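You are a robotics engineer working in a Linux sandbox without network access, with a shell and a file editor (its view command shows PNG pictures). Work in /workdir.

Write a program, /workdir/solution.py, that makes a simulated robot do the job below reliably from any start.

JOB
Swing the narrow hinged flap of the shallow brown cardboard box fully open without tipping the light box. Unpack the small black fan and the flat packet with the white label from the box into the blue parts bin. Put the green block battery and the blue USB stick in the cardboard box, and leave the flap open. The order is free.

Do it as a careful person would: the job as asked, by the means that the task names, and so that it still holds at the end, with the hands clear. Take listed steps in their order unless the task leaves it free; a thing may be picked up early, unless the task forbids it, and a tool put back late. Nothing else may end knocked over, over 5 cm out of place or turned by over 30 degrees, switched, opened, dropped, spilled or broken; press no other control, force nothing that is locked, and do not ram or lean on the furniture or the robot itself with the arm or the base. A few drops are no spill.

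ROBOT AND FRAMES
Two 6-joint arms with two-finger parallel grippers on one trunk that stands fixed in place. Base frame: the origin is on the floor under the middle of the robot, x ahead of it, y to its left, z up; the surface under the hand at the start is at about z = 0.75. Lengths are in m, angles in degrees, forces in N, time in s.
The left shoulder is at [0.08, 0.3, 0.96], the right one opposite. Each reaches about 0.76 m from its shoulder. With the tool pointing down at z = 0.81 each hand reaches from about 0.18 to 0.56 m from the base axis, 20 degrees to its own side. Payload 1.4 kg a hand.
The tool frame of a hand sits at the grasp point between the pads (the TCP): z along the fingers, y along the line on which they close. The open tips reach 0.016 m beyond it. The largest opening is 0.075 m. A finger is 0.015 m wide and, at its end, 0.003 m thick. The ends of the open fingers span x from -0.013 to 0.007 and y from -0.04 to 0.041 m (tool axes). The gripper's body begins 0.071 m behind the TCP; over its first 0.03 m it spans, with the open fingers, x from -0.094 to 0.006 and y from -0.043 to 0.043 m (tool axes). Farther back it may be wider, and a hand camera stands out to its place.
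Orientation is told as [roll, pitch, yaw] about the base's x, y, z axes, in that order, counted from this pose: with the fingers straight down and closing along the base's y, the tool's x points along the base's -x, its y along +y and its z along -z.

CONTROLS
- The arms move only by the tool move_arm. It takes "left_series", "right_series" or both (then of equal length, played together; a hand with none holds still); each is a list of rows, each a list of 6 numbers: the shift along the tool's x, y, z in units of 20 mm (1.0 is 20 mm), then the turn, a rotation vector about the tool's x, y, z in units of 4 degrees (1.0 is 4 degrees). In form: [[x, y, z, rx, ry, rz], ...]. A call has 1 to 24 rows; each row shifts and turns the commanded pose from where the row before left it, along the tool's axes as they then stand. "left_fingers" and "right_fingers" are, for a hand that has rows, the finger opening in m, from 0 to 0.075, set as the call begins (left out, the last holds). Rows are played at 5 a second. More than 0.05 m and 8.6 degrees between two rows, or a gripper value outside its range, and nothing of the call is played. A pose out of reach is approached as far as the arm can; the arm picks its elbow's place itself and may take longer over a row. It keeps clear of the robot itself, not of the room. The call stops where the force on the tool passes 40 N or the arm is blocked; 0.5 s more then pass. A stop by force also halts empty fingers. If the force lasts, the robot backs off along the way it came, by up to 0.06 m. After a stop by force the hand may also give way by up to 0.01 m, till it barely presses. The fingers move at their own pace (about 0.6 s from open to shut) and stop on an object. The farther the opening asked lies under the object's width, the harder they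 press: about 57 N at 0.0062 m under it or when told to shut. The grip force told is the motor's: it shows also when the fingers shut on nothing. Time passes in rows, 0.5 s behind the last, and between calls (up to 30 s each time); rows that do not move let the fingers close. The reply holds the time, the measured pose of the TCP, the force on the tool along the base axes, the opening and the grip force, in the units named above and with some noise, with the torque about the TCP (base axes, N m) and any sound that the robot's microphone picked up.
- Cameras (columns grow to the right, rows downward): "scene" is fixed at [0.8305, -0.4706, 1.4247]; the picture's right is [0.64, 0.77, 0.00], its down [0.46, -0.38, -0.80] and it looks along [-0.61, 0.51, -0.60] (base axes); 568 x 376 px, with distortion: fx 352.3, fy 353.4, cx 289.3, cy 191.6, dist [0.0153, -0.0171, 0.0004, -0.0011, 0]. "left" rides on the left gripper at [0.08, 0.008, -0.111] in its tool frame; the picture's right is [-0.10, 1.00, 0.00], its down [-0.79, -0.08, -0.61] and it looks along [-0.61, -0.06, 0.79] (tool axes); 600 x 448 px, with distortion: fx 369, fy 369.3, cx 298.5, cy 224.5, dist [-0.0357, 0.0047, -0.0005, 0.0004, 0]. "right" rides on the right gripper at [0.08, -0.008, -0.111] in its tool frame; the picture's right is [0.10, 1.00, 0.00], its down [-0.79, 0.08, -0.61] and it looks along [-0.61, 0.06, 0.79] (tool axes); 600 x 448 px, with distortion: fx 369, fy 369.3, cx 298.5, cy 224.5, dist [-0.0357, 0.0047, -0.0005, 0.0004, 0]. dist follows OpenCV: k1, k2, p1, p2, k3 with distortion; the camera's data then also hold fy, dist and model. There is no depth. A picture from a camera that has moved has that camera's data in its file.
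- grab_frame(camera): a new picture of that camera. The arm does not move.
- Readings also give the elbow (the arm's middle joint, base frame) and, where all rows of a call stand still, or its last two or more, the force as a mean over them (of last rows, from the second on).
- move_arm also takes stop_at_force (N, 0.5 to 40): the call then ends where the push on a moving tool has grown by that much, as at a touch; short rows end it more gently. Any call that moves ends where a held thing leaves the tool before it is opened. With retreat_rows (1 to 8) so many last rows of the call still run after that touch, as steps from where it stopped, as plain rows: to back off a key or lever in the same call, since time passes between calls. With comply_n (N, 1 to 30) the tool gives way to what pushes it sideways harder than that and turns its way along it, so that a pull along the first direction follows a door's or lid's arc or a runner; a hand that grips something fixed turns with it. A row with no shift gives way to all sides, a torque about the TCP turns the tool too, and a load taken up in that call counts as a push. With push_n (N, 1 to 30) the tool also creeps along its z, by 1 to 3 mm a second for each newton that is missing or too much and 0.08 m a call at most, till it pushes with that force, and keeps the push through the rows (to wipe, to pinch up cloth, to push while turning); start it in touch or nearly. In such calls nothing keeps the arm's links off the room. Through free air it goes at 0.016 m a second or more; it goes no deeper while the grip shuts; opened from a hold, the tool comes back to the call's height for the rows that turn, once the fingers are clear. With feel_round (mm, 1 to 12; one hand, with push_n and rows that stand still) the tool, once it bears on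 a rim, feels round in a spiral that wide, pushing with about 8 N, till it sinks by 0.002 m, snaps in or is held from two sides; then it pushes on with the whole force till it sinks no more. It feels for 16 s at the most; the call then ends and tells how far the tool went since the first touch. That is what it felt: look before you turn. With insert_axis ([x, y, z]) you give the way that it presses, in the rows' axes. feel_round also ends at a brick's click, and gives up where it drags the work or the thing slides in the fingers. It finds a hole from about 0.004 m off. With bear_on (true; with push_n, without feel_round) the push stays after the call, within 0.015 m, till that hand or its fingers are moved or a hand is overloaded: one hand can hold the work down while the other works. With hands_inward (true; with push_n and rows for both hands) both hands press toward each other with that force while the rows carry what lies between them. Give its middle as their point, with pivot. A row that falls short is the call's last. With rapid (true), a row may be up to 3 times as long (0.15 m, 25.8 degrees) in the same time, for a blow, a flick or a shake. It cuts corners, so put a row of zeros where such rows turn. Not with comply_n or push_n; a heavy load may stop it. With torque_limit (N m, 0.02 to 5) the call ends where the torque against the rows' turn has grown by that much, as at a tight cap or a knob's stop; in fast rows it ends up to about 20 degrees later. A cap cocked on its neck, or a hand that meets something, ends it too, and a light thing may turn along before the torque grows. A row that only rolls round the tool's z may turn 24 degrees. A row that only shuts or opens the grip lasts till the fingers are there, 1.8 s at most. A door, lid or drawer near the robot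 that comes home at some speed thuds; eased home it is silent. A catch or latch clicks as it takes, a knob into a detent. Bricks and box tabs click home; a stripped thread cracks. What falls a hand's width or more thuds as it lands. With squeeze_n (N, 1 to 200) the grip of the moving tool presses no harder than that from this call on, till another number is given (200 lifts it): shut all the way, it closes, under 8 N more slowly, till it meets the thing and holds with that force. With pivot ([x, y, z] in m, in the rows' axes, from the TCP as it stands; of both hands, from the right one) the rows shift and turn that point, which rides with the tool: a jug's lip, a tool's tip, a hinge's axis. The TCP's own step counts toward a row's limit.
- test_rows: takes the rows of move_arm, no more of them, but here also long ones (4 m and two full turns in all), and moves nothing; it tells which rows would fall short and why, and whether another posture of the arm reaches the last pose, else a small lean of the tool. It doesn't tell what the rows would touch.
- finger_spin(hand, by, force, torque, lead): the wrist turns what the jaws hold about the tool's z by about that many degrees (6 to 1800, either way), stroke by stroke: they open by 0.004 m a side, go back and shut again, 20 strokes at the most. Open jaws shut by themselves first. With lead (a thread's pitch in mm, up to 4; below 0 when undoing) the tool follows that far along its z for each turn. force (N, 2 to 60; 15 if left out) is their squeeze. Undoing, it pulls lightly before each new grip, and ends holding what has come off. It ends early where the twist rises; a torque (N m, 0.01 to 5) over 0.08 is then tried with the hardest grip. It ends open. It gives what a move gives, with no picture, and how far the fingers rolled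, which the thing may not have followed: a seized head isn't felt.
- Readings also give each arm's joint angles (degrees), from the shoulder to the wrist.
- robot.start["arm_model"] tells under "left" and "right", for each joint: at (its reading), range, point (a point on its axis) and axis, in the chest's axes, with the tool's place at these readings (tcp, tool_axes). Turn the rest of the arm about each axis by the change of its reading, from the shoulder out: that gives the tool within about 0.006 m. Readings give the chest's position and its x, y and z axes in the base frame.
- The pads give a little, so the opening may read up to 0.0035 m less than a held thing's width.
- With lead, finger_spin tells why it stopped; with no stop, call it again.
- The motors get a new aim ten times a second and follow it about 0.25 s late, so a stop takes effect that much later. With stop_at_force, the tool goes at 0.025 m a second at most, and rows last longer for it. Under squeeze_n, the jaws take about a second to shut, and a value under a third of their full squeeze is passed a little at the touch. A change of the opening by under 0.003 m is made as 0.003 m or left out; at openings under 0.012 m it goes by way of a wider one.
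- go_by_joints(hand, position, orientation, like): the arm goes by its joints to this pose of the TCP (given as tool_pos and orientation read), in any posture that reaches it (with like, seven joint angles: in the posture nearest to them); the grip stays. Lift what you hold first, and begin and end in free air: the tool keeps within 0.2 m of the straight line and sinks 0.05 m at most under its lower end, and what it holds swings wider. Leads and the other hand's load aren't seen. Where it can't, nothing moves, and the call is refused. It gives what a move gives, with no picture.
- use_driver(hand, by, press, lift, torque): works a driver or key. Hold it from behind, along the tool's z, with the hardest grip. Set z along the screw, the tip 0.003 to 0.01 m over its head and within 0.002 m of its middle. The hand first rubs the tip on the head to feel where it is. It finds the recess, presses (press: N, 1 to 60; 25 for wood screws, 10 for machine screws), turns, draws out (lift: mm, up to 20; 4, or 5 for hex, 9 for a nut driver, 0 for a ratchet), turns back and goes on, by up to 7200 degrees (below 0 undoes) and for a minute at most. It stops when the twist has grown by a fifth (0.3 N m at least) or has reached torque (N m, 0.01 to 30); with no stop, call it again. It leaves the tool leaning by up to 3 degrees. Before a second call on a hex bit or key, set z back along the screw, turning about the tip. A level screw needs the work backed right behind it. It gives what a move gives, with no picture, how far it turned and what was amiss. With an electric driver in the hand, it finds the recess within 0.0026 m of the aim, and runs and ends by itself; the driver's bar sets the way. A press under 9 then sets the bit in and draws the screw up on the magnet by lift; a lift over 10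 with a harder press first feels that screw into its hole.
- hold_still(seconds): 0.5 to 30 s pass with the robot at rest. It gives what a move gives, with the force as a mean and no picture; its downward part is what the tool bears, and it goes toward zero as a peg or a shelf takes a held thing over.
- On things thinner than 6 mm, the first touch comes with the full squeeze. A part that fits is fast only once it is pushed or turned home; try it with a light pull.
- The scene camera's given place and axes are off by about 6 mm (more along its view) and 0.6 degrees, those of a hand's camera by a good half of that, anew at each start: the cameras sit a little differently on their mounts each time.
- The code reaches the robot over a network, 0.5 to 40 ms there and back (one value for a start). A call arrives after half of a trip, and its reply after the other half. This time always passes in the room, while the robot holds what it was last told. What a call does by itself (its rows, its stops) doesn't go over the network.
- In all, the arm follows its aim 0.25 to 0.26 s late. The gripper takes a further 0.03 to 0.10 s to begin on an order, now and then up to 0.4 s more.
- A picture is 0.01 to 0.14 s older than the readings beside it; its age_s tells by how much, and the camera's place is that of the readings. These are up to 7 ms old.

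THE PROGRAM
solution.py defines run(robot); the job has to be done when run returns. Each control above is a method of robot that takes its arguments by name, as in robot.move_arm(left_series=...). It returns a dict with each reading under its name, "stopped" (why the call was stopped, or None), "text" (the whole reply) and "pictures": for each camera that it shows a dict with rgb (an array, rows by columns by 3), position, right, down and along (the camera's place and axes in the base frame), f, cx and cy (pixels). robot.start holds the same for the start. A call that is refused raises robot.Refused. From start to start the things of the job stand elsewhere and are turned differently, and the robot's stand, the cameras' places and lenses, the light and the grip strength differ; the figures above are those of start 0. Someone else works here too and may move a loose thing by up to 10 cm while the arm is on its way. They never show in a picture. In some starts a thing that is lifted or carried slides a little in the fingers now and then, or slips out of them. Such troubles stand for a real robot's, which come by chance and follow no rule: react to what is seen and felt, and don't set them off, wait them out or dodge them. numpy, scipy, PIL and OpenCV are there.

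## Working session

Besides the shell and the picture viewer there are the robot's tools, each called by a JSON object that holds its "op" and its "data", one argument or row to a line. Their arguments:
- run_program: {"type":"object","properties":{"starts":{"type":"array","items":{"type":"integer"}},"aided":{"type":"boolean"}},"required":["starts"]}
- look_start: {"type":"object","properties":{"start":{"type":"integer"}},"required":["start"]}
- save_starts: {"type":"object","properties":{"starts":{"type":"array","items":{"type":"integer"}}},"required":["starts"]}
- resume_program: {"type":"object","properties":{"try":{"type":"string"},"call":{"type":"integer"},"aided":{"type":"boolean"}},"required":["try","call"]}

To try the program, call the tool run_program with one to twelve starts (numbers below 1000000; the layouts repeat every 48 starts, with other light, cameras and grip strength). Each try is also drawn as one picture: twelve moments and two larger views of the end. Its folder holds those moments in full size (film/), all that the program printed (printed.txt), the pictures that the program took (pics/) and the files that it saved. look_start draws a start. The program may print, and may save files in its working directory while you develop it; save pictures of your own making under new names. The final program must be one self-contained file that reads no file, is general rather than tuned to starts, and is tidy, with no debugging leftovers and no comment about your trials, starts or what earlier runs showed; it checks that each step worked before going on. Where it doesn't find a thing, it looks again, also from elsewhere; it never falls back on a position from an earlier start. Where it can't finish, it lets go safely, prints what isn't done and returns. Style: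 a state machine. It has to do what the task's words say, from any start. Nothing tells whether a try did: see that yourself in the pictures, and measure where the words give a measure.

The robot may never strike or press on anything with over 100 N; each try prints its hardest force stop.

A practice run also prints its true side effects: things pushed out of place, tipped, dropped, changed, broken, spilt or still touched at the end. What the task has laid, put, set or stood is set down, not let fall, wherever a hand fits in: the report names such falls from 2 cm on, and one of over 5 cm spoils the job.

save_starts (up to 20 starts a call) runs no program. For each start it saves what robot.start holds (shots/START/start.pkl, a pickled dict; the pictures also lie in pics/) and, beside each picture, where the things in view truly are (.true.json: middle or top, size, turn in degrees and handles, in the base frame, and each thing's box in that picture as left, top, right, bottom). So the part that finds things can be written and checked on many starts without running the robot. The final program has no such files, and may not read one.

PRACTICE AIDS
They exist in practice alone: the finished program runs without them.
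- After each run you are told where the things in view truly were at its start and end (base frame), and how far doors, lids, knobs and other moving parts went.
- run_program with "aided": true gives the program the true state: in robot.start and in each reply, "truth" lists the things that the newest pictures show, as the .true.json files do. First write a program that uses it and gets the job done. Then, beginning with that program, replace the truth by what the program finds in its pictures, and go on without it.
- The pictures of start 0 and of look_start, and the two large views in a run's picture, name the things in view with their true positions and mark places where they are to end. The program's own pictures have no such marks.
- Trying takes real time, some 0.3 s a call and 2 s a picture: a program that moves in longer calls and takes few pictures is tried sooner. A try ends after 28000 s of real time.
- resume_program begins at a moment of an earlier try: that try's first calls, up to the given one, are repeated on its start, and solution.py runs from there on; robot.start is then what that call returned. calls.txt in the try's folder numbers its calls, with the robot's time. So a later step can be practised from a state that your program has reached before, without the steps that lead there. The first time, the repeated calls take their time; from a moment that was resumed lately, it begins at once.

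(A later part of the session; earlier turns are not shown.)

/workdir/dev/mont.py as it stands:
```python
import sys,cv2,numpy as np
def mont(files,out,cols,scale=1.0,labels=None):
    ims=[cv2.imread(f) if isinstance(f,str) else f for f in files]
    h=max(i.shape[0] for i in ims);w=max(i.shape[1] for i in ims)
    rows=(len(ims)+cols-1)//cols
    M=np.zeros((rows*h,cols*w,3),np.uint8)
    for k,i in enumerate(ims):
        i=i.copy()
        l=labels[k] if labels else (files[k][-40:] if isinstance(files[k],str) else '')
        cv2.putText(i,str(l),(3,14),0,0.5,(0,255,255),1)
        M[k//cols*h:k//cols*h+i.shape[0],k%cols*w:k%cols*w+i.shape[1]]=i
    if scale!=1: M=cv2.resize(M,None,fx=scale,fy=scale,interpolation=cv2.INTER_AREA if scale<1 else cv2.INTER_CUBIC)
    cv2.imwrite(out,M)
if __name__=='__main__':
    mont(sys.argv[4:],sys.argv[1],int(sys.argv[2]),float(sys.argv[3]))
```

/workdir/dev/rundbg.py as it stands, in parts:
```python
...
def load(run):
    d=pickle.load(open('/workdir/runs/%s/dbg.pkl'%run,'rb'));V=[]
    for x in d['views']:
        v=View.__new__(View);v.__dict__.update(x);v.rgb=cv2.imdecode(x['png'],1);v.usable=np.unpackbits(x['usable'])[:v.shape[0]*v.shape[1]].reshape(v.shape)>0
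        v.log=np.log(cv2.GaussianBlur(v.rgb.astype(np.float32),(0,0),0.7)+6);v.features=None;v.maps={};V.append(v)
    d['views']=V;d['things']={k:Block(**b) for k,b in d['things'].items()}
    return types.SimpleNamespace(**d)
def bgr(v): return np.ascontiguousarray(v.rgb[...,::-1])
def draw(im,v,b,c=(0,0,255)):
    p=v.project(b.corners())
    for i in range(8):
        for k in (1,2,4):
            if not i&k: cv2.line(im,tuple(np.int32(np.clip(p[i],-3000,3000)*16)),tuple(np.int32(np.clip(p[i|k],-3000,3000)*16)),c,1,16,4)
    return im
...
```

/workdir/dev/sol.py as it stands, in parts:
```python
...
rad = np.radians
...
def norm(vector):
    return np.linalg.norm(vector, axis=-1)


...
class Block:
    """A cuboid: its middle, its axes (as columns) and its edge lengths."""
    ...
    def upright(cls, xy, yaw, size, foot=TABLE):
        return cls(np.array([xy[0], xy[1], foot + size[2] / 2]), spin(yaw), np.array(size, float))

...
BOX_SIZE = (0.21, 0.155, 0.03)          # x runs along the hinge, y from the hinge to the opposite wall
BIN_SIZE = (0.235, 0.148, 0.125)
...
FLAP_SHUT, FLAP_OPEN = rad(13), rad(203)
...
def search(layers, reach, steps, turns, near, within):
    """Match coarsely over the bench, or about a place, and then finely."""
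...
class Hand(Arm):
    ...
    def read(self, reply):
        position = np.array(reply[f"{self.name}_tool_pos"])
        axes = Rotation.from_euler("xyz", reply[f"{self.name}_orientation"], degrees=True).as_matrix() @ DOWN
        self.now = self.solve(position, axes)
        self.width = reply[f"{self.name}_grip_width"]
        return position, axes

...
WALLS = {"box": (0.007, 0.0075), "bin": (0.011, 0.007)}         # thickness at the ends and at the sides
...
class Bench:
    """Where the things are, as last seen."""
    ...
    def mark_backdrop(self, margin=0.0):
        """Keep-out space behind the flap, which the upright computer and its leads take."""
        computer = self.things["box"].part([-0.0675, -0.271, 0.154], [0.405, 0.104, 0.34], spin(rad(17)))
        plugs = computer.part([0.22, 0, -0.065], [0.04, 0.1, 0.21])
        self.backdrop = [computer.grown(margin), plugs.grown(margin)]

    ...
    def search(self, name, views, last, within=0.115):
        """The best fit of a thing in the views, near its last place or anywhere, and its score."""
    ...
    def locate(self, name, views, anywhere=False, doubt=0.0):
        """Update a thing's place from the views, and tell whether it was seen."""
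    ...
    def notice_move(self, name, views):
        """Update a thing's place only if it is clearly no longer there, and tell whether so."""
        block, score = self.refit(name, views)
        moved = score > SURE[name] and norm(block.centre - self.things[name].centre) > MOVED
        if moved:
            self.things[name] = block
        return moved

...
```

```bash
cd /workdir && cat src/g_planning.py src/e_hands.py
```

```text
# ---------------------------------------------------------------- planning

OVER_CLUTTER = TABLE + 0.06     # the hands travel above this
RISES = np.array([0.0, 0.012, 0.025, 0.04, 0.06, 0.085, 0.11])      # steps from a hold up to its hover pose
DEEP_RISES = np.array([0.0, 0.012, 0.025, 0.04, 0.07, 0.11, 0.15])
LOW = 3                         # the step at which the hand takes its last look
WALL_OPENING = 0.034            # of the fingers, to take the box by a wall
DRAG = 0.04                     # an item that cannot be taken is drawn this far at a time


def crowding(gap):
    """The cost of coming this near to something."""
    return np.where(gap > 0.002, 0.5 * (np.maximum(0.015 - gap, 0) / 0.004) ** 2, np.inf)


def strain(hand, paths):
    """The cost of joints near their ends, for each path."""
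    slack = hand.slack(paths).min(-1)
    return np.where(slack > rad(1.5), (np.maximum(rad(5) - slack, 0) / rad(3)) ** 2, np.inf)


def cheapest(costs, rest, bound=np.inf, batch=40):
    """The index and sum of the least cost, where the dearly computed rest is only added as long as it can matter."""
    order, best = np.argsort(costs), (None, bound)
    for start in range(0, min(len(order), 30 * batch), batch):
        chosen = order[start:start + batch]
        chosen = chosen[costs[chosen] < best[1] - 0.1]
        if not len(chosen):
            break
        totals = costs[chosen] + rest(chosen)
        if totals.min() < best[1]:
            best = chosen[totals.argmin()], totals.min()
    return best


def path_gaps(hand, paths, *others, **more):
    return hand.gaps(paths.reshape(-1, 6), *others, **more).reshape(paths.shape[:-1])


def plan_route(hand, goal, blocks, random):
    """Angles along a free way to the goal, and the gap at each."""
    def trace(bends, count):
        share = np.linspace(0, 1, count)[:, None]
        waves = np.sin(np.pi * share * np.arange(1, bends.shape[-2] + 1))
        return hand.now + share * (goal - hand.now) + waves @ bends

    def gaps(paths):
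        return path_gaps(hand, paths, blocks, hand.width, hand.held, OVER_CLUTTER)

    def clear(path, least, slope):
        """Whether the path keeps this gap, but for tight ends that it leaves at this slope."""
        gap = gaps(path)
        gone = np.r_[0, np.cumsum(norm(np.diff(hand.pose(path)[0], axis=0)))]
        from_ends = np.minimum(gap[0] + slope * gone, gap[-1] + slope * (gone[-1] - gone)) - 0.006
        return (gap >= np.minimum(least, from_ends)).all() and hand.slack(path[3:]).min() > -rad(1)

    bends, spread = np.zeros((3, 6)), np.outer([1, 0.5, 0.3], rad([10, 14, 14, 14, 8, 14]))
    if not clear(trace(bends, 40), 0.02, 0.3):
        for _ in range(14):
            tries = bends + spread * random.normal(size=(48, 3, 6)) * (np.arange(48) > 0)[:, None, None]
            paths = trace(tries, 18)
            trouble = (np.maximum(0.04 - gaps(paths), 0) / 0.01) ** 2 + 300 * np.maximum(rad(2) - hand.slack(paths), 0)
            costs = (norm(np.diff(paths, axis=1)) * (1 + trouble[:, 1:] + trouble[:, :-1])).sum(1) + trouble.max(1)
            elite = tries[np.argsort(costs)[:7]]
            bends, spread = elite.mean(0), 0.45 * spread + 0.55 * elite.std(0)
    path = trace(bends, 40)
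    if not clear(path, 0.006, 0.1):
        raise Trouble(f"no free way for the {hand.name} hand")
    return path[1:], gaps(path[1:])


def plan_view(hand, target, blocks, random, distance=0.3, toward=UP, unlike=()):
    """Angles from which the camera sees a point well, above the fingers; if asked, far from earlier ones."""
    count = 600
    heading = np.arctan2(*(target - hand.base)[1::-1])
    lean = np.c_[random.normal(0, rad(16), (count, 2)), np.zeros(count)]
    axes = turn(lean) @ spin(heading + random.uniform(-2.1, 2.1, count)) @ DOWN
    sight = axes @ (hand.mount[1] @ [0, -0.28, 0.96])
    eyes = target - sight * distance * random.uniform(0.9, 1.15, (count, 1))
    angles = hand.angles(eyes - axes @ hand.mount[0], axes)
    costs = strain(hand, angles[:, None]) + 0.3 * norm(np.nan_to_num(angles - hand.now))
    costs += (norm(sight + toward) / rad(28 if len(unlike) else 16)) ** 2
    for earlier in unlike:
        costs += 2 * np.exp(-norm(np.nan_to_num(angles - earlier) / rad([20, 30, 40, 30, 22, 60])) ** 2 / 2)

    def rest(chosen):
        ray = np.linspace(eyes[chosen], target, 14, axis=1)[:, :-2]
        hidden = np.any([(block.distance(ray) < 0.012).any(1) for block in blocks + ROBOT], 0)
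        return 6 * hidden + crowding(hand.gaps(angles[chosen], blocks, hand.width, hand.held, OVER_CLUTTER) - 0.025)

    index, _ = cheapest(costs, rest)
    return None if index is None else angles[index]


@dataclass
class Hold:
    """A pose at which a hand takes or leaves an item, with the way up from it."""
    hand: Hand
    path: np.ndarray
    opening: float
    item: Block             # the item where it rests
    held: Block             # the item in the tool frame
    cost: float


def ways_up(hand, positions, axes, deep):
    """Paths from these poses up to hover poses: straight up, and outside the bin then back along the fingers."""
    rises = (DEEP_RISES if deep else RISES)[:, None]
    back = 0 if deep else np.maximum(rises - 0.025, 0)
    paths = hand.leaning(positions[:, None] + (rises - back) * UP - back * axes[:, None, :, 2], axes[:, None])
    paths[:, 0] = hand.angles(positions, axes)
    return paths


def plan_grasps(hand, bench, name, other):
    """For each side and lean of the fingers, the best hold on an item; cheapest first."""
    item, blocks = bench.things[name], bench.obstacles(name) + other.blocks(other.rest())
    bulk, holds = padded(name, item), []
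    for quarter, pitch in itertools.product(range(4), rad([0, -10, 10, -20, 20, -30, 30, -40])):
        length, width = item.size[[quarter % 2, 1 - quarter % 2]]
        if bulk.size[1 - quarter % 2] > 0.062:
            continue
        level = spin(item.yaw + quarter * np.pi / 2)
        skews = rad([0, -10, 10, -20, 20] if width < 0.03 else [0])     # a narrow item turns in as the fingers shut
        side, skew, shift = combinations(rad([0, -4, 4, -8, 8, -13, 13]), skews, [0, -0.2, 0.2]).T
        axes = level @ spin(skew) @ turn(np.outer(side, [1, 0, 0])) @ turn([0, pitch, 0]) @ DOWN
        awkward = (pitch / rad(16)) ** 2 + (side / rad(7)) ** 2 + np.abs(skew) / rad(3) + 30 * shift ** 2
        for spare, cost in ((0.026, 0.0), (0.013, 1.5)):
            opening = min(OPEN, width + spare)
            lowest = item.foot + 0.0015 + opening / 2 * np.abs(np.sin(side)) + 0.006 * abs(np.sin(pitch))
            depth = np.minimum(item.foot + item.size[2] - lowest, 0.02)
            middle = item.centre + np.outer(shift * length, level[:, 0]) + np.outer(item.size[2] - depth, UP) / 2
            positions = middle + axes[..., 2] * (depth / 2 / -axes[:, 2, 2] - TIP)[:, None] + 0.001 * axes[..., 0]
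            paths = ways_up(hand, positions, axes, bench.container(item.centre) == "bin")
            costs = cost + awkward + strain(hand, paths) + 0.5 * (width > length)
            costs[width / np.cos(skew) + 0.012 * np.abs(np.tan(skew)) > opening - 0.01] = np.inf
            bite = depth - width / 2 * np.abs(np.sin(side))         # of the higher fingertip
            costs += np.where(bite > 0.004, 0.02 / np.maximum(bite, 0.004), np.inf)
            tips = positions[:, None] + combinations([0], [-opening / 2, opening / 2], [TIP]) @ axes.transpose(0, 2, 1)
            costs += 3 * ramp(bench.room(tips, False).min(1), 0.009, -0.008) * (item.foot < TABLE + FLOOR / 2)

            def crowded(chosen):
                shut = hand.gaps(paths[chosen, 0], blocks, width)       # they must not catch a neighbour
                return crowding(np.minimum(path_gaps(hand, paths[chosen], blocks, opening).min(1), shut))

            index, total = cheapest(costs, crowded, batch=7)
            if index is not None:
                offset = axes[index].T @ (item.centre - positions[index])
                held = Block(offset * [1, 0, 1], (level @ turn([0, pitch, 0]) @ DOWN).T @ item.axes, bulk.size)
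                holds.append(Hold(hand, paths[index], opening, item, held, total))
            if total < cost + 4 or opening == OPEN and width + 0.013 > OPEN - 0.004:
                break
    return sorted(holds, key=lambda hold: hold.cost)


def spots(bench, name, goal, receiver):
    """Places and turns for an item in a container, or on free bench within the receiver's reach; and their costs."""
    others = [padded(other, block) for other, block in bench.things.items() if other != name]
    if goal:
        container = bench.things[goal]
        places = container.world(combinations(np.linspace(-0.075, 0.075, 11), [-0.03, -0.015, 0, 0.015, 0.03], [0]))
        yaws = container.yaw + rad(np.arange(0, 360, 15 if goal == "bin" else 30))
        costs = (container.local(places)[:, 1] / 0.05) ** 2
        if goal == "bin" and not any(bench.stowed(other) for other in GOALS if other != name and GOALS[other] == goal):
            costs += 3 * ramp(np.abs(container.local(places)[:, 0]), 0.035, -0.04)      # leave room for the next
        others = [block for block in others if block.size[0] < 0.1]
    else:
        places = Grid([0.22, -0.3], [0.58, 0.3], 0.02).points(TABLE).reshape(-1, 3)
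        room = np.min([bench.room(places, True)] + [block.distance(places) for block in others], 0)
        costs = np.where(room > 0.045, (np.maximum(0.085 - room, 0) / 0.02) ** 2, np.inf)
        costs += (np.maximum(norm((places - receiver.base)[:, :2]) - 0.45, 0) / 0.035) ** 2
        if "bin" in bench.things:
            costs += (np.maximum(0.15 - bench.things["bin"].distance(places), 0) / 0.04) ** 2
        best = np.argsort(costs)[:50]
        places, costs, yaws = places[best], costs[best], rad(np.arange(0, 360, 30))
    for block in others:
        costs = costs + (np.maximum(0.05 - block.distance(places * [1, 1, 0] + TABLE * UP), 0) / 0.02) ** 2
    place, yaw = combinations(np.arange(len(places)), yaws).T
    return places[place.astype(int), :2], yaw, costs[place.astype(int)]


def plan_release(hand, bench, name, body, held, goal, other, lift=0.0, bound=np.inf):
    """The best hold at which to set down an item held like this, in a container or for the other hand.

    With a lift, the item is let go that far above the floor: for a container too far off to reach all the way into.
    """
    blocks = bench.obstacles(name) + other.blocks(other.rest())
    places, yaws, costs = spots(bench, name, goal, other)
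    tilts = rad([0, 4] if held.size[2] > held.size[1] else [0, 5, 10])
    places, yaws = np.tile(places, (len(tilts), 1)), np.tile(yaws, len(tilts))
    tilt, costs = np.repeat(tilts, len(costs)), np.tile(costs, len(tilts))
    across = np.cross(np.c_[places - hand.base[:2], 0 * tilt], UP)
    rests = turn(across * (tilt / norm(across))[:, None]) @ spin(yaws)
    axes = rests @ held.axes.T
    floor = TABLE + FLOOR * bool(goal)
    middles = np.c_[places, floor + lift + np.abs(rests[:, 2]) @ held.size / 2]
    positions = middles - axes @ held.centre
    opening = min(OPEN, np.abs(held.axes[1]) @ held.size + 0.011)
    tips = positions[:, 2:] + axes[:, 2] @ combinations([-0.006, 0.006], [-opening / 2, opening / 2], [TIP]).T
    positions[:, 2] += np.maximum(floor - tips.min(1), -0.002)      # a little too deep, to touch for sure
    angles = hand.angles(positions, axes)
    costs = costs + (tilt / rad(6)) ** 2 + strain(hand, angles[:, None])
    if hand.held:                   # of like places, keep to the one that the hand is over
        costs += 0.5 * np.minimum(norm(np.nan_to_num(angles - hand.now)[:, [0, 5]] * [12, 3]), 1)

    def rest(chosen):
        paths = ways_up(hand, positions[chosen], axes[chosen], goal == "bin")
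        total = strain(hand, paths)
        good = np.isfinite(total)
        if good.any():
            total[good] += crowding(path_gaps(hand, paths[good], blocks, opening, held).min(1))
        return total

    inside = np.ones(len(costs), bool)
    if goal:
        corners = middles[:, None] + (CUBE * held.size) @ rests.transpose(0, 2, 1)
        inside = bench.things[goal].covers(corners, -0.013).all(1)
        if goal == "bin":           # the fingers' broad ends have to fit in as well
            broad = combinations([-0.094, 0.006], [-opening / 2 - 0.025, opening / 2 + 0.025], [-0.054])
            inside &= bench.things[goal].covers(positions[:, None] + broad @ axes.transpose(0, 2, 1), -0.008).all(1)
    index, total = cheapest(np.where(inside, costs, np.inf), rest, bound)
    if index is None:
        return None
    path = ways_up(hand, positions[[index]], axes[[index]], goal == "bin")[0]
    return Hold(hand, path, opening, Block.upright(places[index], yaws[index], body, floor), held, total)


def plan_transfer(hand, bench, name, goal, other, lift):
    """The cheapest pair of holds that takes an item to a container, or into the other hand's reach."""
    best, bound = None, np.inf
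    for grasp in plan_grasps(hand, bench, name, other)[:None if lift else 10]:
        if grasp.cost < bound - 0.3:
            body, rest = grasp.item.size, bound - grasp.cost
            release = plan_release(hand, bench, name, body, grasp.held, goal, other, lift, rest)
            if release:
                best, bound = grasp, grasp.cost + release.cost
    return best, bound


def plan_drag(hand, bench, name, other):
    """Holds of the shut fingertips on an item's top, before and after drawing it toward open space; and their cost."""
    item, blocks = bench.things[name], bench.obstacles(name) + other.blocks(other.rest())
    container = bench.container(item.centre)
    if container:
        way = (bench.things[container].centre - item.centre)[:2]
    else:
        places, _, costs = spots(bench, name, None, hand)
        way = places[np.argmin(costs + norm(places - item.centre[:2]) / 0.03)] - item.centre[:2]
    ends = item, replace(item, centre=item.centre + np.r_[way, 0] * DRAG / max(norm(way), DRAG))
    leans = combinations(*[rad([0, -10, 10, -20, 20, -30, 30])] * 2, [0])
    leans = np.repeat(leans[norm(leans) < rad(33)], 12, 0)
    axes = turn(leans) @ spin(rad(30 * np.arange(len(leans)))) @ DOWN
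    tops = [end.centre + (item.size[2] / 2 - 0.004) * UP for end in ends]           # a little too deep, to press
    paths = [ways_up(hand, top - TIP * axes[..., 2], axes, container == "bin") for top in tops]
    costs = strain(hand, paths[0]) + strain(hand, paths[1]) + (norm(leans) / rad(16)) ** 2
    index, total = cheapest(costs, lambda chosen: sum(
        crowding(path_gaps(hand, path[chosen], blocks, 0.0).min(1)) for path in paths))
    if index is None:
        return None, total
    return [Hold(hand, path[index], 0.0, end, None, total) for path, end in zip(paths, ends)], total


def flap_stroke(along, lean, last_lean):
    """Places of the shut fingers' tips in the box's frame, and their lean toward its middle, that swing the flap."""
    width = np.interp(along, *FLAP_ENDS.T)
    radius = width - 0.011
    dip = [(width + 0.045, 0.085), (width + 0.025, 0.04), (width + 0.012, 0.005), (width + 0.008, -0.013),
           (radius, -0.013), (radius, 0.0)]
    swing = np.linspace(rad(20), FLAP_OPEN + rad(6), 12)        # the soft arm trails, and gives way at the stop
    arc = np.c_[np.cos(swing), np.sin(swing)] * radius + np.outer(ramp(swing, rad(160), rad(60)), [0, 0.002])
    away = arc[-1] + [[0, 0.02], [0.01, 0.06], [0.03, 0.11]]
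    section = np.vstack([dip, arc, away])
    leans = np.interp(np.r_[[0] * len(dip), swing, [np.inf] * len(away)], rad([70, 190]), [lean, last_lean])
    return HINGE + np.c_[np.full(len(section), along), section], leans


def plan_flap(hand, bench, other):
    """Angles that slip the fingertips under the flap's edge and swing it over; and their cost."""
    box, blocks = bench.things["box"], bench.obstacles("flap") + other.blocks(other.rest())
    strokes = combinations(np.arange(-0.08, 0.071, 0.01), rad([45, 38]), rad([15, 28]))
    turns = combinations(rad([0, -12, 12, -24, 24, -33, 33]), rad([0, 20, -20, 180, 200, 160]))
    tips, leans = (np.repeat(part, len(turns), 0) for part in zip(*[flap_stroke(*stroke) for stroke in strokes]))
    (along, lean, last_lean), (pitch, roll) = np.repeat(strokes, len(turns), 0).T, np.tile(turns, (len(strokes), 1)).T
    tool = turn(np.outer(pitch, [0, 1, 0])) @ spin(roll) @ DOWN
    axes = box.axes @ turn(leans[..., None] * [-1, 0, 0]) @ tool[:, None]
    positions = box.world(tips) - TIP * axes[..., 2]
    paths = hand.angles(positions, axes)
    costs = strain(hand, paths[:, 1:-2]) + ((along - 0.05) / 0.08) ** 2 + (pitch / rad(16)) ** 2
    costs += 2 * (lean < rad(40)) + (last_lean > rad(20)) + 10 * np.sin(roll) ** 2
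    costs[axes[:, 0, :, 0] @ box.axes[:, 1] > 0.01] = np.inf         # the fingers' broad side must not face the flap
    free = np.ix_(np.isfinite(costs), [0, -2, -1])
    paths[free] = hand.leaning(positions[free], axes[free])
    index, total = cheapest(costs + strain(hand, paths), lambda chosen: crowding(
        path_gaps(hand, paths[chosen][:, np.r_[:6, 9:21:3, 17]], blocks, 0.0, floor=TABLE).min(1)), batch=24)
    return (None if index is None else paths[index]), total


def clear_of_robot(bench, places, margin):
    """For each place of the box, whether the robot's beam leaves room to swing the flap or, later, to take the fan."""
    box, fan = bench.things["box"], bench.things.get("fan")
    if bench.flap_shut():
        edges = np.array([flap_edge(angle) for angle in rad(np.arange(20, 161, 10))])
        needed = np.linspace(edges[:, 0], edges[:, 1], 30).reshape(-1, 3)
    elif fan and box.covers(fan.centre):
        needed = box.local(fan.centre) + spin(rad(np.arange(0, 360, 5))) @ [0.053, 0, 0.06]
    else:
        return np.ones(len(places), bool)
    beam = ROBOT[0].grown([margin, margin, 0.003])
    return np.array([beam.distance(place.world(needed)).min() > 0 for place in places])


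def plan_shift(hand, bench, first, other):
    """Holds on the box's front wall, before and after the least slide from its first place that brings it clear."""
    box, span = bench.things["box"], np.arange(-0.035, 0.036, 0.005)
    moves = combinations(span, span, rad(np.arange(-21, 22, 3)))
    moves = moves[norm(moves[:, :2]) < 0.036]
    places = [first.part(move * [1, 1, 0], box.size, axes) for move, axes in zip(moves, spin(moves[:, 2]))]
    corner = HINGE + [BOX_SIZE[0] / 2, 0, 0]            # a lead runs through the flap here, and is dragged along
    costs = (norm(moves[:, :2]) / 0.04) ** 2 + (moves[:, 2] / rad(22)) ** 2
    costs += (norm([place.world(corner) - first.world(corner) for place in places]) / 0.02) ** 2
    goal = places[np.argmin(costs + 100 * ~clear_of_robot(bench, places, 0.016 if bench.flap_shut() else 0.01))]
    along, pitch, roll = combinations([0.02, 0.04, 0.06], rad([0, -15, 15]), [0, np.pi]).T
    grips = np.c_[along, np.full((len(along), 2), (box.size[1:] - [WALLS["box"][1], 0]) / 2)]
    tool = turn(np.outer(pitch, [0, 1, 0])) @ spin(roll) @ DOWN
    paths = [ways_up(hand, block.world(grips), block.axes @ tool, False) for block in (box, goal)]
    blocks = bench.obstacles() + other.blocks(other.rest())
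    costs = sum(strain(hand, path) for path in paths) + (pitch / rad(15)) ** 2 + norm(paths[0][:, 0] - hand.now) / 2
    index, _ = cheapest(np.nan_to_num(costs, nan=np.inf), lambda chosen: crowding(
        path_gaps(hand, paths[0][chosen], blocks, WALL_OPENING).min(1)))
    if index is None:
        raise Trouble("the box cannot be slid clear of the robot")
    return [Hold(hand, path[index], WALL_OPENING, block, None, 0.0) for path, block in zip(paths, (box, goal))]


# ---------------------------------------------------------------- the hands

ROBOT = [Block(np.array([0.05, 0.0, 0.825]), np.eye(3), np.array([0.22, 0.86, 0.05])),      # the shoulder beam
         Block(np.array([-0.05, 0.0, 1.1]), np.eye(3), np.array([0.06, 0.06, 0.5])),        # the pole
         Block(np.array([0.06, 0.3, 0.92]), np.eye(3), np.array([0.1, 0.1, 0.16])),         # the shoulders
         Block(np.array([0.06, -0.3, 0.92]), np.eye(3), np.array([0.1, 0.1, 0.16]))]
LAG = rad(np.array([0.2, 0.62, 0.35, 0.2, 0.28, 0.28]))     # friction holds a moving joint this far back


def gripper_spheres(opening):
    """Points on the gripper in the tool frame, each with a radius."""
    rise, across, outer, side = combinations(np.linspace(0, 1, 8), [0, 0.33, 0.67, 1], [0, 1], [-1, 1]).T
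    fingers = np.c_[0.006 - across * (0.012 + 0.088 * rise), side * (opening / 2 + outer * (0.003 + 0.022 * rise)),
                    TIP - 0.07 * rise, 0 * rise][(outer == 1) | (across % 1 == 0)]
    plate = combinations([-0.084, -0.044, -0.004], [-0.036, 0, 0.036], [-0.078], [0.012])
    camera = combinations([0.075, 0.095], [-0.018, 0, 0.018], [-0.11, -0.13], [0.006])
    body = [[-0.044, 0, -0.11, 0.032], [-0.044, 0, -0.14, 0.032], [-0.08, 0, -0.105, 0.022],
            [0.01, 0, -0.12, 0.012], [0.04, 0, -0.12, 0.012]]
    return np.vstack([fingers, plate, camera, body])


def surface_points(block):
    return block.world(combinations(*[np.linspace(-0.5, 0.5, 4)] * 2, [-0.5, 0.5]) * block.size)


class Hand(Arm):
    """One arm with its gripper. All angles are as the motors read them."""

    def __init__(self, robot, name):
        super().__init__(name, robot.start["arm_model"][name], np.array(robot.start["chest position"]))
        self.robot = robot
        self.way = np.zeros(6)          # the sense in which each joint moved last
        self.held = None                # the held item's block, in the tool frame
        self.heading = rad(30 if name == "left" else 0)         # the way it points while it waits
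        position, axes = self.read(robot.start)
        self.aim = self.now             # where the motors have been told to bring it
        view = View(robot.start["pictures"][name], name)
        self.mount = self.told_mount = axes.T @ (view.position - position), axes.T @ view.axes

    def read(self, reply):
        position = np.array(reply[f"{self.name}_tool_pos"])
        axes = Rotation.from_euler("xyz", reply[f"{self.name}_orientation"], degrees=True).as_matrix() @ DOWN
        self.now = self.solve(position, axes)
        self.width = reply[f"{self.name}_grip_width"]
        return position, axes

    @property
    def shut(self):
        """Whether the fingers have met, with nothing between them."""
        return self.width < 0.002

    def picture(self):
        view = View(self.robot.grab_frame(camera=self.name)["pictures"][self.name], self.name, opening=self.width)
        axes = view.axes @ self.told_mount[1].T
        view.angles = self.solve(view.position - axes @ self.told_mount[0], axes)
        view.position, view.axes = self.camera(view.angles)
        view.hide_gripper(*self.pose(view.angles), self.held)
        return view

    def play(self, path, **options):
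        """Send one call through these angles, leading each joint by its lag; tells why it ended early, if so."""
        commands = [self.aim + LAG * self.way]
        for before, angles in zip([self.aim, *path], path):
            self.way = np.where(np.abs(angles - before) > rad(0.04), np.sign(angles - before), self.way)
            commands.append(angles + LAG * self.way)
        positions, axes, _ = self.chain(np.array(commands))
        back = axes[:-1].transpose(0, 2, 1)
        rows = np.c_[apply(back, np.diff(positions, axis=0)) / 0.02, rotvec(back @ axes[1:]) / rad(4)]
        reply = self.robot.move_arm(**{f"{self.name}_series": rows.tolist()}, **options)
        self.read(reply)
        stopped = reply["stopped"] or next((key for key in reply if "out of reach" in key), None)
        self.aim = self.now if stopped else path[-1]
        self.way *= not reply["stopped"]
        return stopped

    def anchor(self, share=0.55):
        """In free air: let the next move make up for the last one's miss, of which about half is lasting sag."""
        self.aim = self.aim + share * (self.now - self.aim)

    def follow(self, path, step=0.04, **options):
        """Move along angles, easing in and out, with rows of at most this length (one, or one a waypoint)."""
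        path = np.vstack([self.aim, path])
        at = np.linspace(0, len(path) - 1, 6 * len(path) - 5)
        path = np.array([np.interp(at, np.arange(len(path)), joint) for joint in path.T]).T
        positions, axes, _ = self.chain(path)
        step = np.repeat(step, 6) if np.ndim(step) else step
        turned = np.maximum(norm(rotvec(axes[:-1].transpose(0, 2, 1) @ axes[1:])), np.abs(np.diff(path.T)).max(0) / 2)
        effort = np.r_[0, np.cumsum(np.maximum(norm(np.diff(positions, axis=0)) / step,
                                               turned / np.minimum(rad(7), 8 * step)) + 1e-9)]
        calls = int(effort[-1] // 20) + 1
        rows = np.arange(max(6, int(effort[-1] / calls) + 5))
        speeds = np.minimum(np.minimum((rows + 1) / 2, (rows[::-1] + 0.5) / 5), 1)      # a sudden halt overshoots
        for call in range(calls):
            marks = effort[-1] * (call + np.cumsum(speeds) / speeds.sum()) / calls
            stopped = self.play(np.array([np.interp(marks, effort, joint) for joint in path.T]).T, **options)
            if stopped:
                return stopped
        return None

    def miss(self, angles):
        return norm(self.pose(angles)[0] - self.pose(self.now)[0])

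    def above(self, angles):
        return self.pose(self.now)[0][2] - self.pose(angles)[0][2]

    def fingers(self, opening, **options):
        self.play([self.aim] * 2, **{f"{self.name}_fingers": float(opening)}, **options)

    def spheres(self, angles, opening, held=None):
        """Middles and radii of spheres that stand for the arm, for each row of angles."""
        position, axes, joints = self.chain(angles + self.zero)
        tool = gripper_spheres(opening)
        if held is not None:
            tool = np.vstack([tool, np.pad(surface_points(held), [(0, 0), (0, 1)])])
        elbow, pitch, wrist = joints[:, 1], joints[:, 2], joints[:, 3]
        link = (wrist - pitch) / self.lengths[3]
        motor = wrist + 0.04 * np.cross(np.cross(UP, wrist - self.base) / norm((wrist - self.base)[:, None, :2]), -link)
        arm = np.stack([motor, wrist, (wrist + pitch) / 2, *np.linspace(pitch, elbow, 6)], 1)
        middles = np.concatenate([position[:, None] + tool[:, :3] @ axes.transpose(0, 2, 1), arm], 1)
        return middles + self.shift, np.r_[tool[:, 3], [0.04] * arm.shape[1]]

    def gaps(self, angles, blocks, opening, held=None, floor=-np.inf):
        """For each row of angles, the least distance from the blocks, the robot's body and a level floor."""
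        middles, radii = self.spheres(angles, opening, held)
        gap = middles[..., 2] - floor
        for block in blocks + ROBOT:
            if (block.distance(middles[:, ::8]) < 0.16).any():
                gap = np.minimum(gap, block.distance(middles))
        if any((block.distance(middles[:, ::8]) < 0.06).any() for block in ROBOT):
            as_read = self.spheres(angles - self.zero, opening)[0] - self.shift       # the robot guards by these
            own = np.min([block.distance(as_read[:, :100]) for block in ROBOT], 0)
            gap[:, :100] = np.minimum(gap[:, :100], own - 0.003)
        return np.minimum((gap - radii).min(-1), 0.06)

    def rest(self):
        """The angles at which the hand waits, clear of the other."""
        axes = spin(self.heading)
        return self.angles(self.base + axes @ [0.25, 0, 0], axes @ DOWN)

    def blocks(self, angles, margin=0.025):
        """The arm at these angles, as an obstacle to the other."""
        position, axes, joints = self.chain(angles + self.zero)
        blocks = [Block(position + axes @ [0, 0, -0.09], axes, np.array([0.21, 0.13, 0.22]))]
        for start, end in zip(joints, joints[1:]):
            along, across = (end - start) / norm(end - start), spin(angles[0])[:, 1]
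            blocks.append(Block((start + end) / 2, np.c_[along, across, np.cross(along, across)],
                                np.array([norm(end - start) + 0.08, 0.09, 0.12])))
        return [block.grown(margin) for block in blocks]

    def leaning(self, positions, axes):
        """Angles for these poses, each leaned away from the shoulder as little as its reach needs."""
        across = np.cross(positions - self.base, UP)
        leans = turn((across / norm(across)[..., None])[..., None, :] * rad(np.arange(0, 41, 4))[:, None])
        options = self.angles(positions[..., None, :], leans @ axes[..., None, :, :])
        first = (self.slack(options) > rad(3)).argmax(-1)
        return np.take_along_axis(options, first[..., None, None], -2)[..., 0, :]
```

```bash
cd /workdir && cat dev/rundbg.py dev/build.sh dev/ed.py; cat src/b_view.py; ls dev
```

```text
import sys,pickle,types
sys.path.insert(0,'/workdir/dev')
from sol import *
from mont import mont
def load(run):
    d=pickle.load(open('/workdir/runs/%s/dbg.pkl'%run,'rb'));V=[]
    for x in d['views']:
        v=View.__new__(View);v.__dict__.update(x);v.rgb=cv2.imdecode(x['png'],1);v.usable=np.unpackbits(x['usable'])[:v.shape[0]*v.shape[1]].reshape(v.shape)>0
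        v.log=np.log(cv2.GaussianBlur(v.rgb.astype(np.float32),(0,0),0.7)+6);v.features=None;v.maps={};V.append(v)
    d['views']=V;d['things']={k:Block(**b) for k,b in d['things'].items()}
    return types.SimpleNamespace(**d)
def bgr(v): return np.ascontiguousarray(v.rgb[...,::-1])
def draw(im,v,b,c=(0,0,255)):
    p=v.project(b.corners())
    for i in range(8):
        for k in (1,2,4):
            if not i&k: cv2.line(im,tuple(np.int32(np.clip(p[i],-3000,3000)*16)),tuple(np.int32(np.clip(p[i|k],-3000,3000)*16)),c,1,16,4)
    return im
def top(v,c,half=(0.2,0.2),step=0.0008,h=TABLE+0.01):
    g=Grid(np.array(c[:2])-half,np.array(c[:2])+half,step);return np.ascontiguousarray(g.warp(v,bgr(v),h)[::-1])
if __name__=='__main__':
    d=load(sys.argv[1]);n=list(map(int,sys.argv[2:]));mont([bgr(d.views[k]) for k in n],'/workdir/v/a.png',3 if len(n)!=4 else 2,1,n)
#!/bin/bash
cd /workdir; cat src/[a-y]_*.py > dev/sol.py
def sub(p,*pairs):
    p='/workdir/'+p;s=open(p).read()
    for a,b in zip(pairs[::2],pairs[1::2]):
        assert s.count(a)==1,(p,s.count(a),a)
        s=s.replace(a,b)
    open(p,'w').write(s)
# ---------------------------------------------------------------- pictures

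class View:
    """An undistorted picture and the pose of its camera."""

    def __init__(self, picture, camera, opening=OPEN):
        self.camera, self.opening = camera, opening
        self.angles = None              # of the arm that carries the camera
        self.lens = np.array([[picture["f"], 0, picture["cx"]],
                              [0, picture.get("fy", picture["f"]), picture["cy"]], [0, 0, 1]], float)
        raw = np.ascontiguousarray(picture["rgb"], np.uint8)
        self.shape = raw.shape[:2]
        maps = cv2.initUndistortRectifyMap(self.lens, np.array(picture.get("dist", np.zeros(5)), float), None,
                                           self.lens, self.shape[::-1], cv2.CV_32FC1)
        self.rgb = cv2.remap(raw, *maps, cv2.INTER_CUBIC, borderMode=cv2.BORDER_REPLICATE)
        self.position = np.array(picture["position"], float)
        self.axes = turn(rotvec(np.array([picture[key] for key in ("right", "down", "along")]).T))
        self.told = self.position, self.axes
        self.usable = np.pad(np.ones(np.array(self.shape) - 6, bool), 3)
        self.log = np.log(cv2.GaussianBlur(self.rgb.astype(np.float32), (0, 0), 0.7) + 6)
        self.bench = None               # the bench's colour in this camera, as logarithms
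        self.features, self.maps = None, {}

    def project(self, points):
        seen = (np.asarray(points, float) - self.position) @ self.axes @ self.lens.T
        return seen[..., :2] / np.maximum(seen[..., 2:], 1e-3)

    def ground(self, pixels, height):
        """Where the rays of these pixels meet a level plane."""
        pixels = np.asarray(pixels, float)
        rays = np.concatenate([pixels, np.ones_like(pixels[..., :1])], -1) @ (self.axes @ np.linalg.inv(self.lens)).T
        return self.position + rays * (height - self.position[2]) / np.minimum(rays[..., 2:], -1e-3)

    def silhouette(self, points, margin=0):
        """The pixels that the convex hull of these points covers."""
        points = np.linspace(points[:, None], points, 20).reshape(-1, 3)
        points = points[(points - self.position) @ self.axes[:, 2] > 0.01]
        mask = np.zeros(self.shape, np.uint8)
        if len(points):
            hull = cv2.convexHull(np.round(self.project(points) * 4).astype(np.int32))
            cv2.fillConvexPoly(mask, hull, 1, cv2.LINE_8, 2)
            if margin:
                cv2.polylines(mask, [hull], True, 1, 2 * margin, cv2.LINE_8, 2)
        return mask > 0

    def without(self, block):
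        """A copy of the view, in which what this block covers is left out."""
        view = copy.copy(self)
        view.usable, view.maps = self.usable & ~self.silhouette(block.corners()), {}
        return view

    def hide_gripper(self, position, axes, held):
        plate = Block(np.array([-0.044, 0, -0.077]), np.eye(3), np.array([0.1, self.opening + 0.05, 0.026]))
        parts = [finger_outline(self.opening, -1), finger_outline(self.opening, 1), plate.corners()]
        for part in parts + ([held.grown(0.004).corners()] if held else []):
            self.usable &= ~self.silhouette(position + part @ axes.T, 10)


class Grid:
    """A level raster on which pictures are seen from straight above."""

    def __init__(self, low, high, step):
        self.low, self.step = np.array(low[:2], float), step
        self.size = tuple(int(n) for n in np.ceil((np.array(high[:2]) - self.low) / step) + 1)

    def warp(self, view, image, height):
        plane = np.array([[self.step, 0, self.low[0]], [0, self.step, self.low[1]], [0, 0, height]])
        plane[:, 2] -= view.position
        return cv2.warpPerspective(image, view.lens @ view.axes.T @ plane, self.size,
                                   flags=cv2.INTER_LINEAR | cv2.WARP_INVERSE_MAP)

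    def world(self, pixels, height):
        xy = self.low + np.asarray(pixels, float) * self.step
        return np.concatenate([xy, np.full_like(xy[..., :1], height)], -1)

    def pixel(self, points):
        return (np.asarray(points)[..., :2] - self.low) / self.step

    def points(self, height):
        return self.world(np.stack(np.meshgrid(*map(np.arange, self.size)), -1), height)


def lookup(image, pixels):
    """Interpolated values of an image at (column, row) places; zero outside it."""
    return ndimage.map_coordinates(image, [pixels[..., 1], pixels[..., 0]], order=1, output=np.float32)


def disc(radius):
    return cv2.getStructuringElement(cv2.MORPH_ELLIPSE, (2 * radius + 1,) * 2)


def woody(view):
    """Pixels with the hue of wood or cardboard."""
    red, green, blue = cv2.split(np.log(cv2.GaussianBlur(view.rgb, (0, 0), 1.0) + np.float32(4)))
    return (red - blue > 0.25) & (red - blue < 1.2) & (red - green > 0.05) & (green - blue > 0.1) & (red > 4.4)


__pycache__
binshape.py
boxtest.py
build.sh
calchk.py
calreg.py
calrep.py
caltest.py
calz.py
camerr.py
carry_scores.py
colstat.py
crop.py
debug.py
ed.py
farbin.py
findtest.py
firstbox.py
fitkin.py
glance.py
gview.py
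handtest.py
lag.py
lagfit.py
layout.py
lib0.py
mapshow.py
memtest.py
mk.sh
mont.py
moves.py
odd.py
plantest.py
reachtest.py
recal.py
reliefshow.py
rundbg.py
runsum.sh
scores.py
sfm.py
shape.py
sol.py
summ.py
summ2.py
t1.py
t2.py
t3.py
tips.py
woodtest.py
x_fault.py
x_flap.py
x_flaplog.py
x_glance.py
x_lag.py
x_resume.py
x_tilt.py
```

```bash
cd /workdir && export OMP_NUM_THREADS=1 && cat > dev/binmove.py <<'E'
import sys;sys.path.insert(0,'/workdir/dev')
from rundbg import *
d=load('033_start215')
old=Block.upright([0.523,-0.037],rad(30),BIN_SIZE);true=Block.upright([0.602,0.012],rad(30),BIN_SIZE)
ims=[]
for k in (25,28,29,31,32,39):
    v=d.views[k];im=bgr(v).copy();im[~v.usable]//=2;draw(im,v,old);draw(im,v,true,(0,255,0));ims.append(cv2.resize(im,(600,420)))
mont(ims,'/workdir/v/a.png',3,1,[25,28,29,31,32,39])
E
python dev/binmove.py
```

```text
(no output)
```

View /workdir/v/a.png

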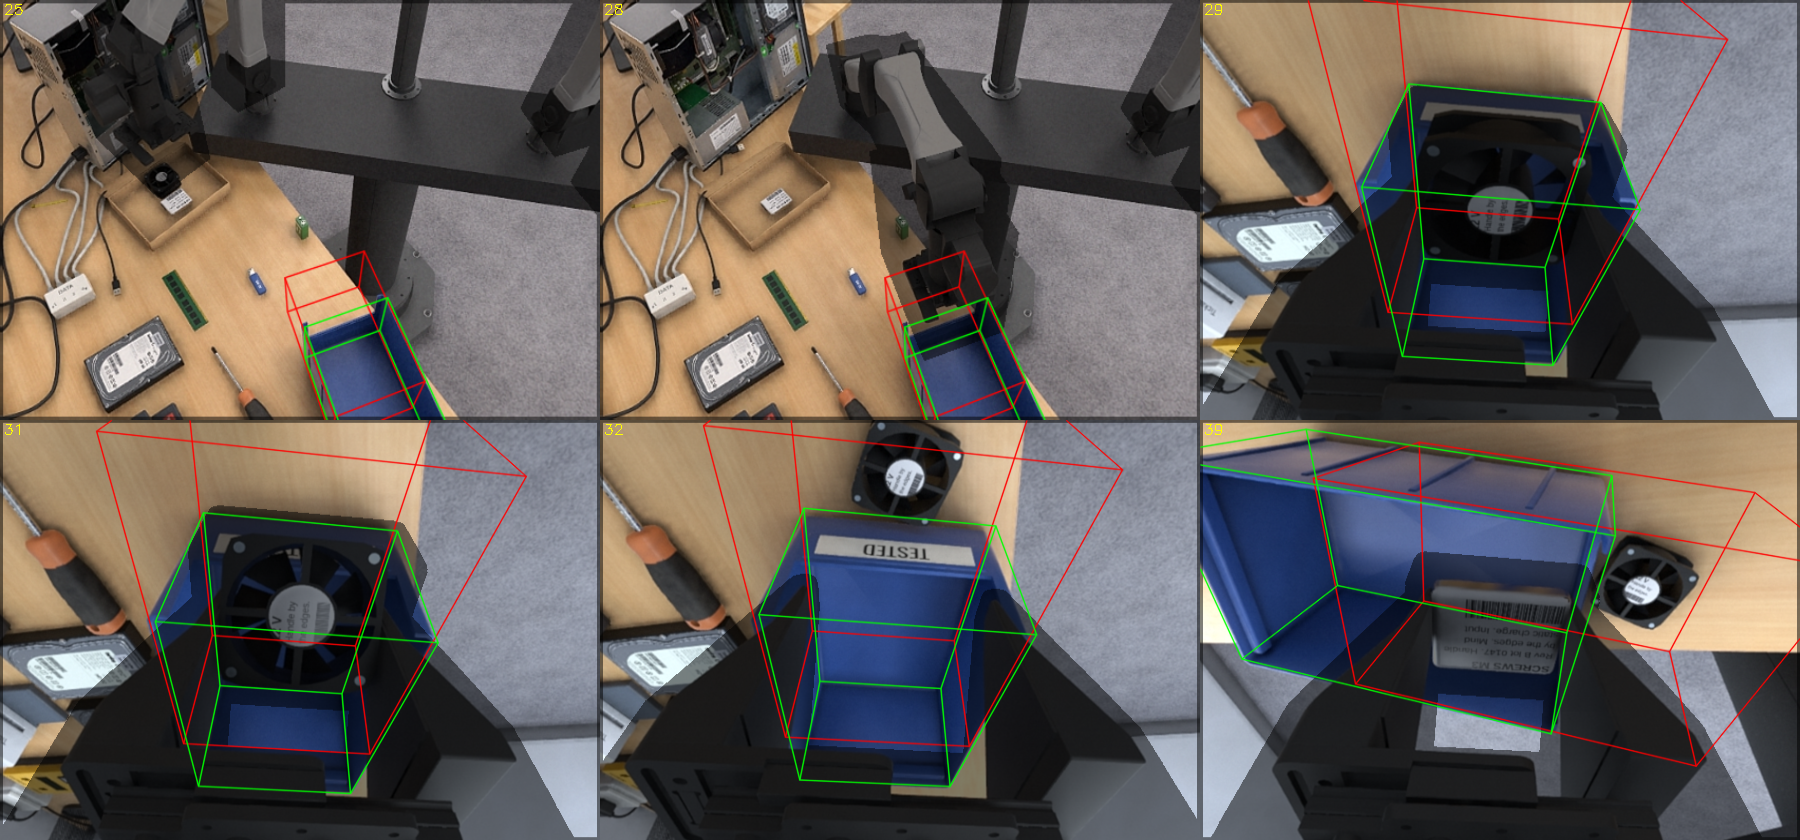

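```bash
cd /workdir && export OMP_NUM_THREADS=1 && cat > dev/movetest.py <<'E'
import sys,glob,re,os;sys.path.insert(0,'/workdir/dev')
from rundbg import *
import sol
goal=sys.argv[1];part=int(sys.argv[2]);rng=np.random.default_rng(part)
cases=[]
for f in sorted(glob.glob('/workdir/runs/03*_start*/log.txt')+glob.glob('/workdir/runs/02[2-8]_start*/log.txt')):
    run=f.split('/')[-2]
    if not os.path.exists(f[:-7]+'dbg.pkl'): continue
    L=open(f).read().splitlines();state=None;c=[]
    for l in L:
        m=re.search(r'#\d+ ([A-Z_]+) ',l)
        if m: state=m.group(1)
        m=re.search(r'see %s \[(\d+), (\d+)\] (-?[\d.]+) \[(-?\d+) (-?\d+) \d+\] yaw (-?\d+).*moved \[(-?\d+) (-?\d+)\]'%goal,l)
        if m and state=='CARRY' and abs(int(m.group(7)))+abs(int(m.group(8)))<12:
            c.append(([int(m.group(1)),int(m.group(2))],np.array([int(m.group(4)),int(m.group(5))])/1000,rad(int(m.group(6)))))
    if c: cases.append((run,c))
out=[]
for run,c in cases[part::int(sys.argv[3])]:
    d=load(run)
    for idx,xy,yaw in c[:2]:
        size=BIN_SIZE if goal=='bin' else BOX_SIZE
        true=Block.upright(xy,yaw,size)
        if goal not in d.things or norm(d.things[goal].centre-true.centre)>0.02: continue
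        views=[d.views[k] for k in idx]
        for trial in range(4):
            b=Bench();b.things={k:v for k,v in d.things.items() if k in WALLS};b.mark_backdrop();b.flap=FLAP_OPEN
            a=rng.uniform(0,2*np.pi);r=rng.uniform(0.03,0.1) if trial else 0
            b.things[goal]=Block.upright(xy+r*np.array([np.cos(a),np.sin(a)]),yaw,size)
            b.notice_move(goal,views[1:]);e0=norm(b.things[goal].centre-true.centre)
            ok=b.locate(goal,views);e=norm(b.things[goal].centre-true.centre)
            dy=np.degrees((b.things[goal].yaw-yaw+np.pi/2)%np.pi-np.pi/2)
            out.append((trial>0,ok,e,e0,dy))
            if ok and (e>0.02 or abs(dy)>10): print('WRONG',run,idx,'shift %.0f err %.0f scene %.0f dyaw %.0f'%(r*1000,e*1000,e0*1000,dy),flush=True)
o=np.array(out,float)
for moved in (0,1):
    m=o[o[:,0]==moved];good=(m[:,2]<0.02)&(np.abs(m[:,4])<10)
    print('moved' if moved else 'still',len(m),'sure&right',int((m[:,1]*good).sum()),'sure&wrong',int((m[:,1]*~good).sum()),'unsure&right',int(((1-m[:,1])*good).sum()),'unsure&wrong',int(((1-m[:,1])*~good).sum()),'| scene alone wrong',int((m[:,3]>0.025).sum()))
E
dev/build.sh; (time python dev/movetest.py bin 0 2) > /tmp/m0.txt 2>&1 & cd /workdir; python dev/movetest.py box 0 4 > /tmp/m1.txt 2>&1; wait; tail -30 /tmp/m0.txt; tail -30 /tmp/m1.txt
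```

```text
WRONG 033_start216 [46, 45] shift 39 err 34 scene 39 dyaw 4
still 43 sure&right 35 sure&wrong 0 unsure&right 8 unsure&wrong 0 | scene alone wrong 0
moved 129 sure&right 42 sure&wrong 1 unsure&right 0 unsure&wrong 86 | scene alone wrong 114

real	5m4.612s
user	4m54.835s
sys	0m2.681s
WRONG 033_start216 [60, 59] shift 59 err 31 scene 59 dyaw 0
WRONG 033_start216 [60, 59] shift 56 err 31 scene 56 dyaw 1
still 20 sure&right 20 sure&wrong 0 unsure&right 0 unsure&wrong 0 | scene alone wrong 0
moved 60 sure&right 58 sure&wrong 2 unsure&right 0 unsure&wrong 0 | scene alone wrong 40
```

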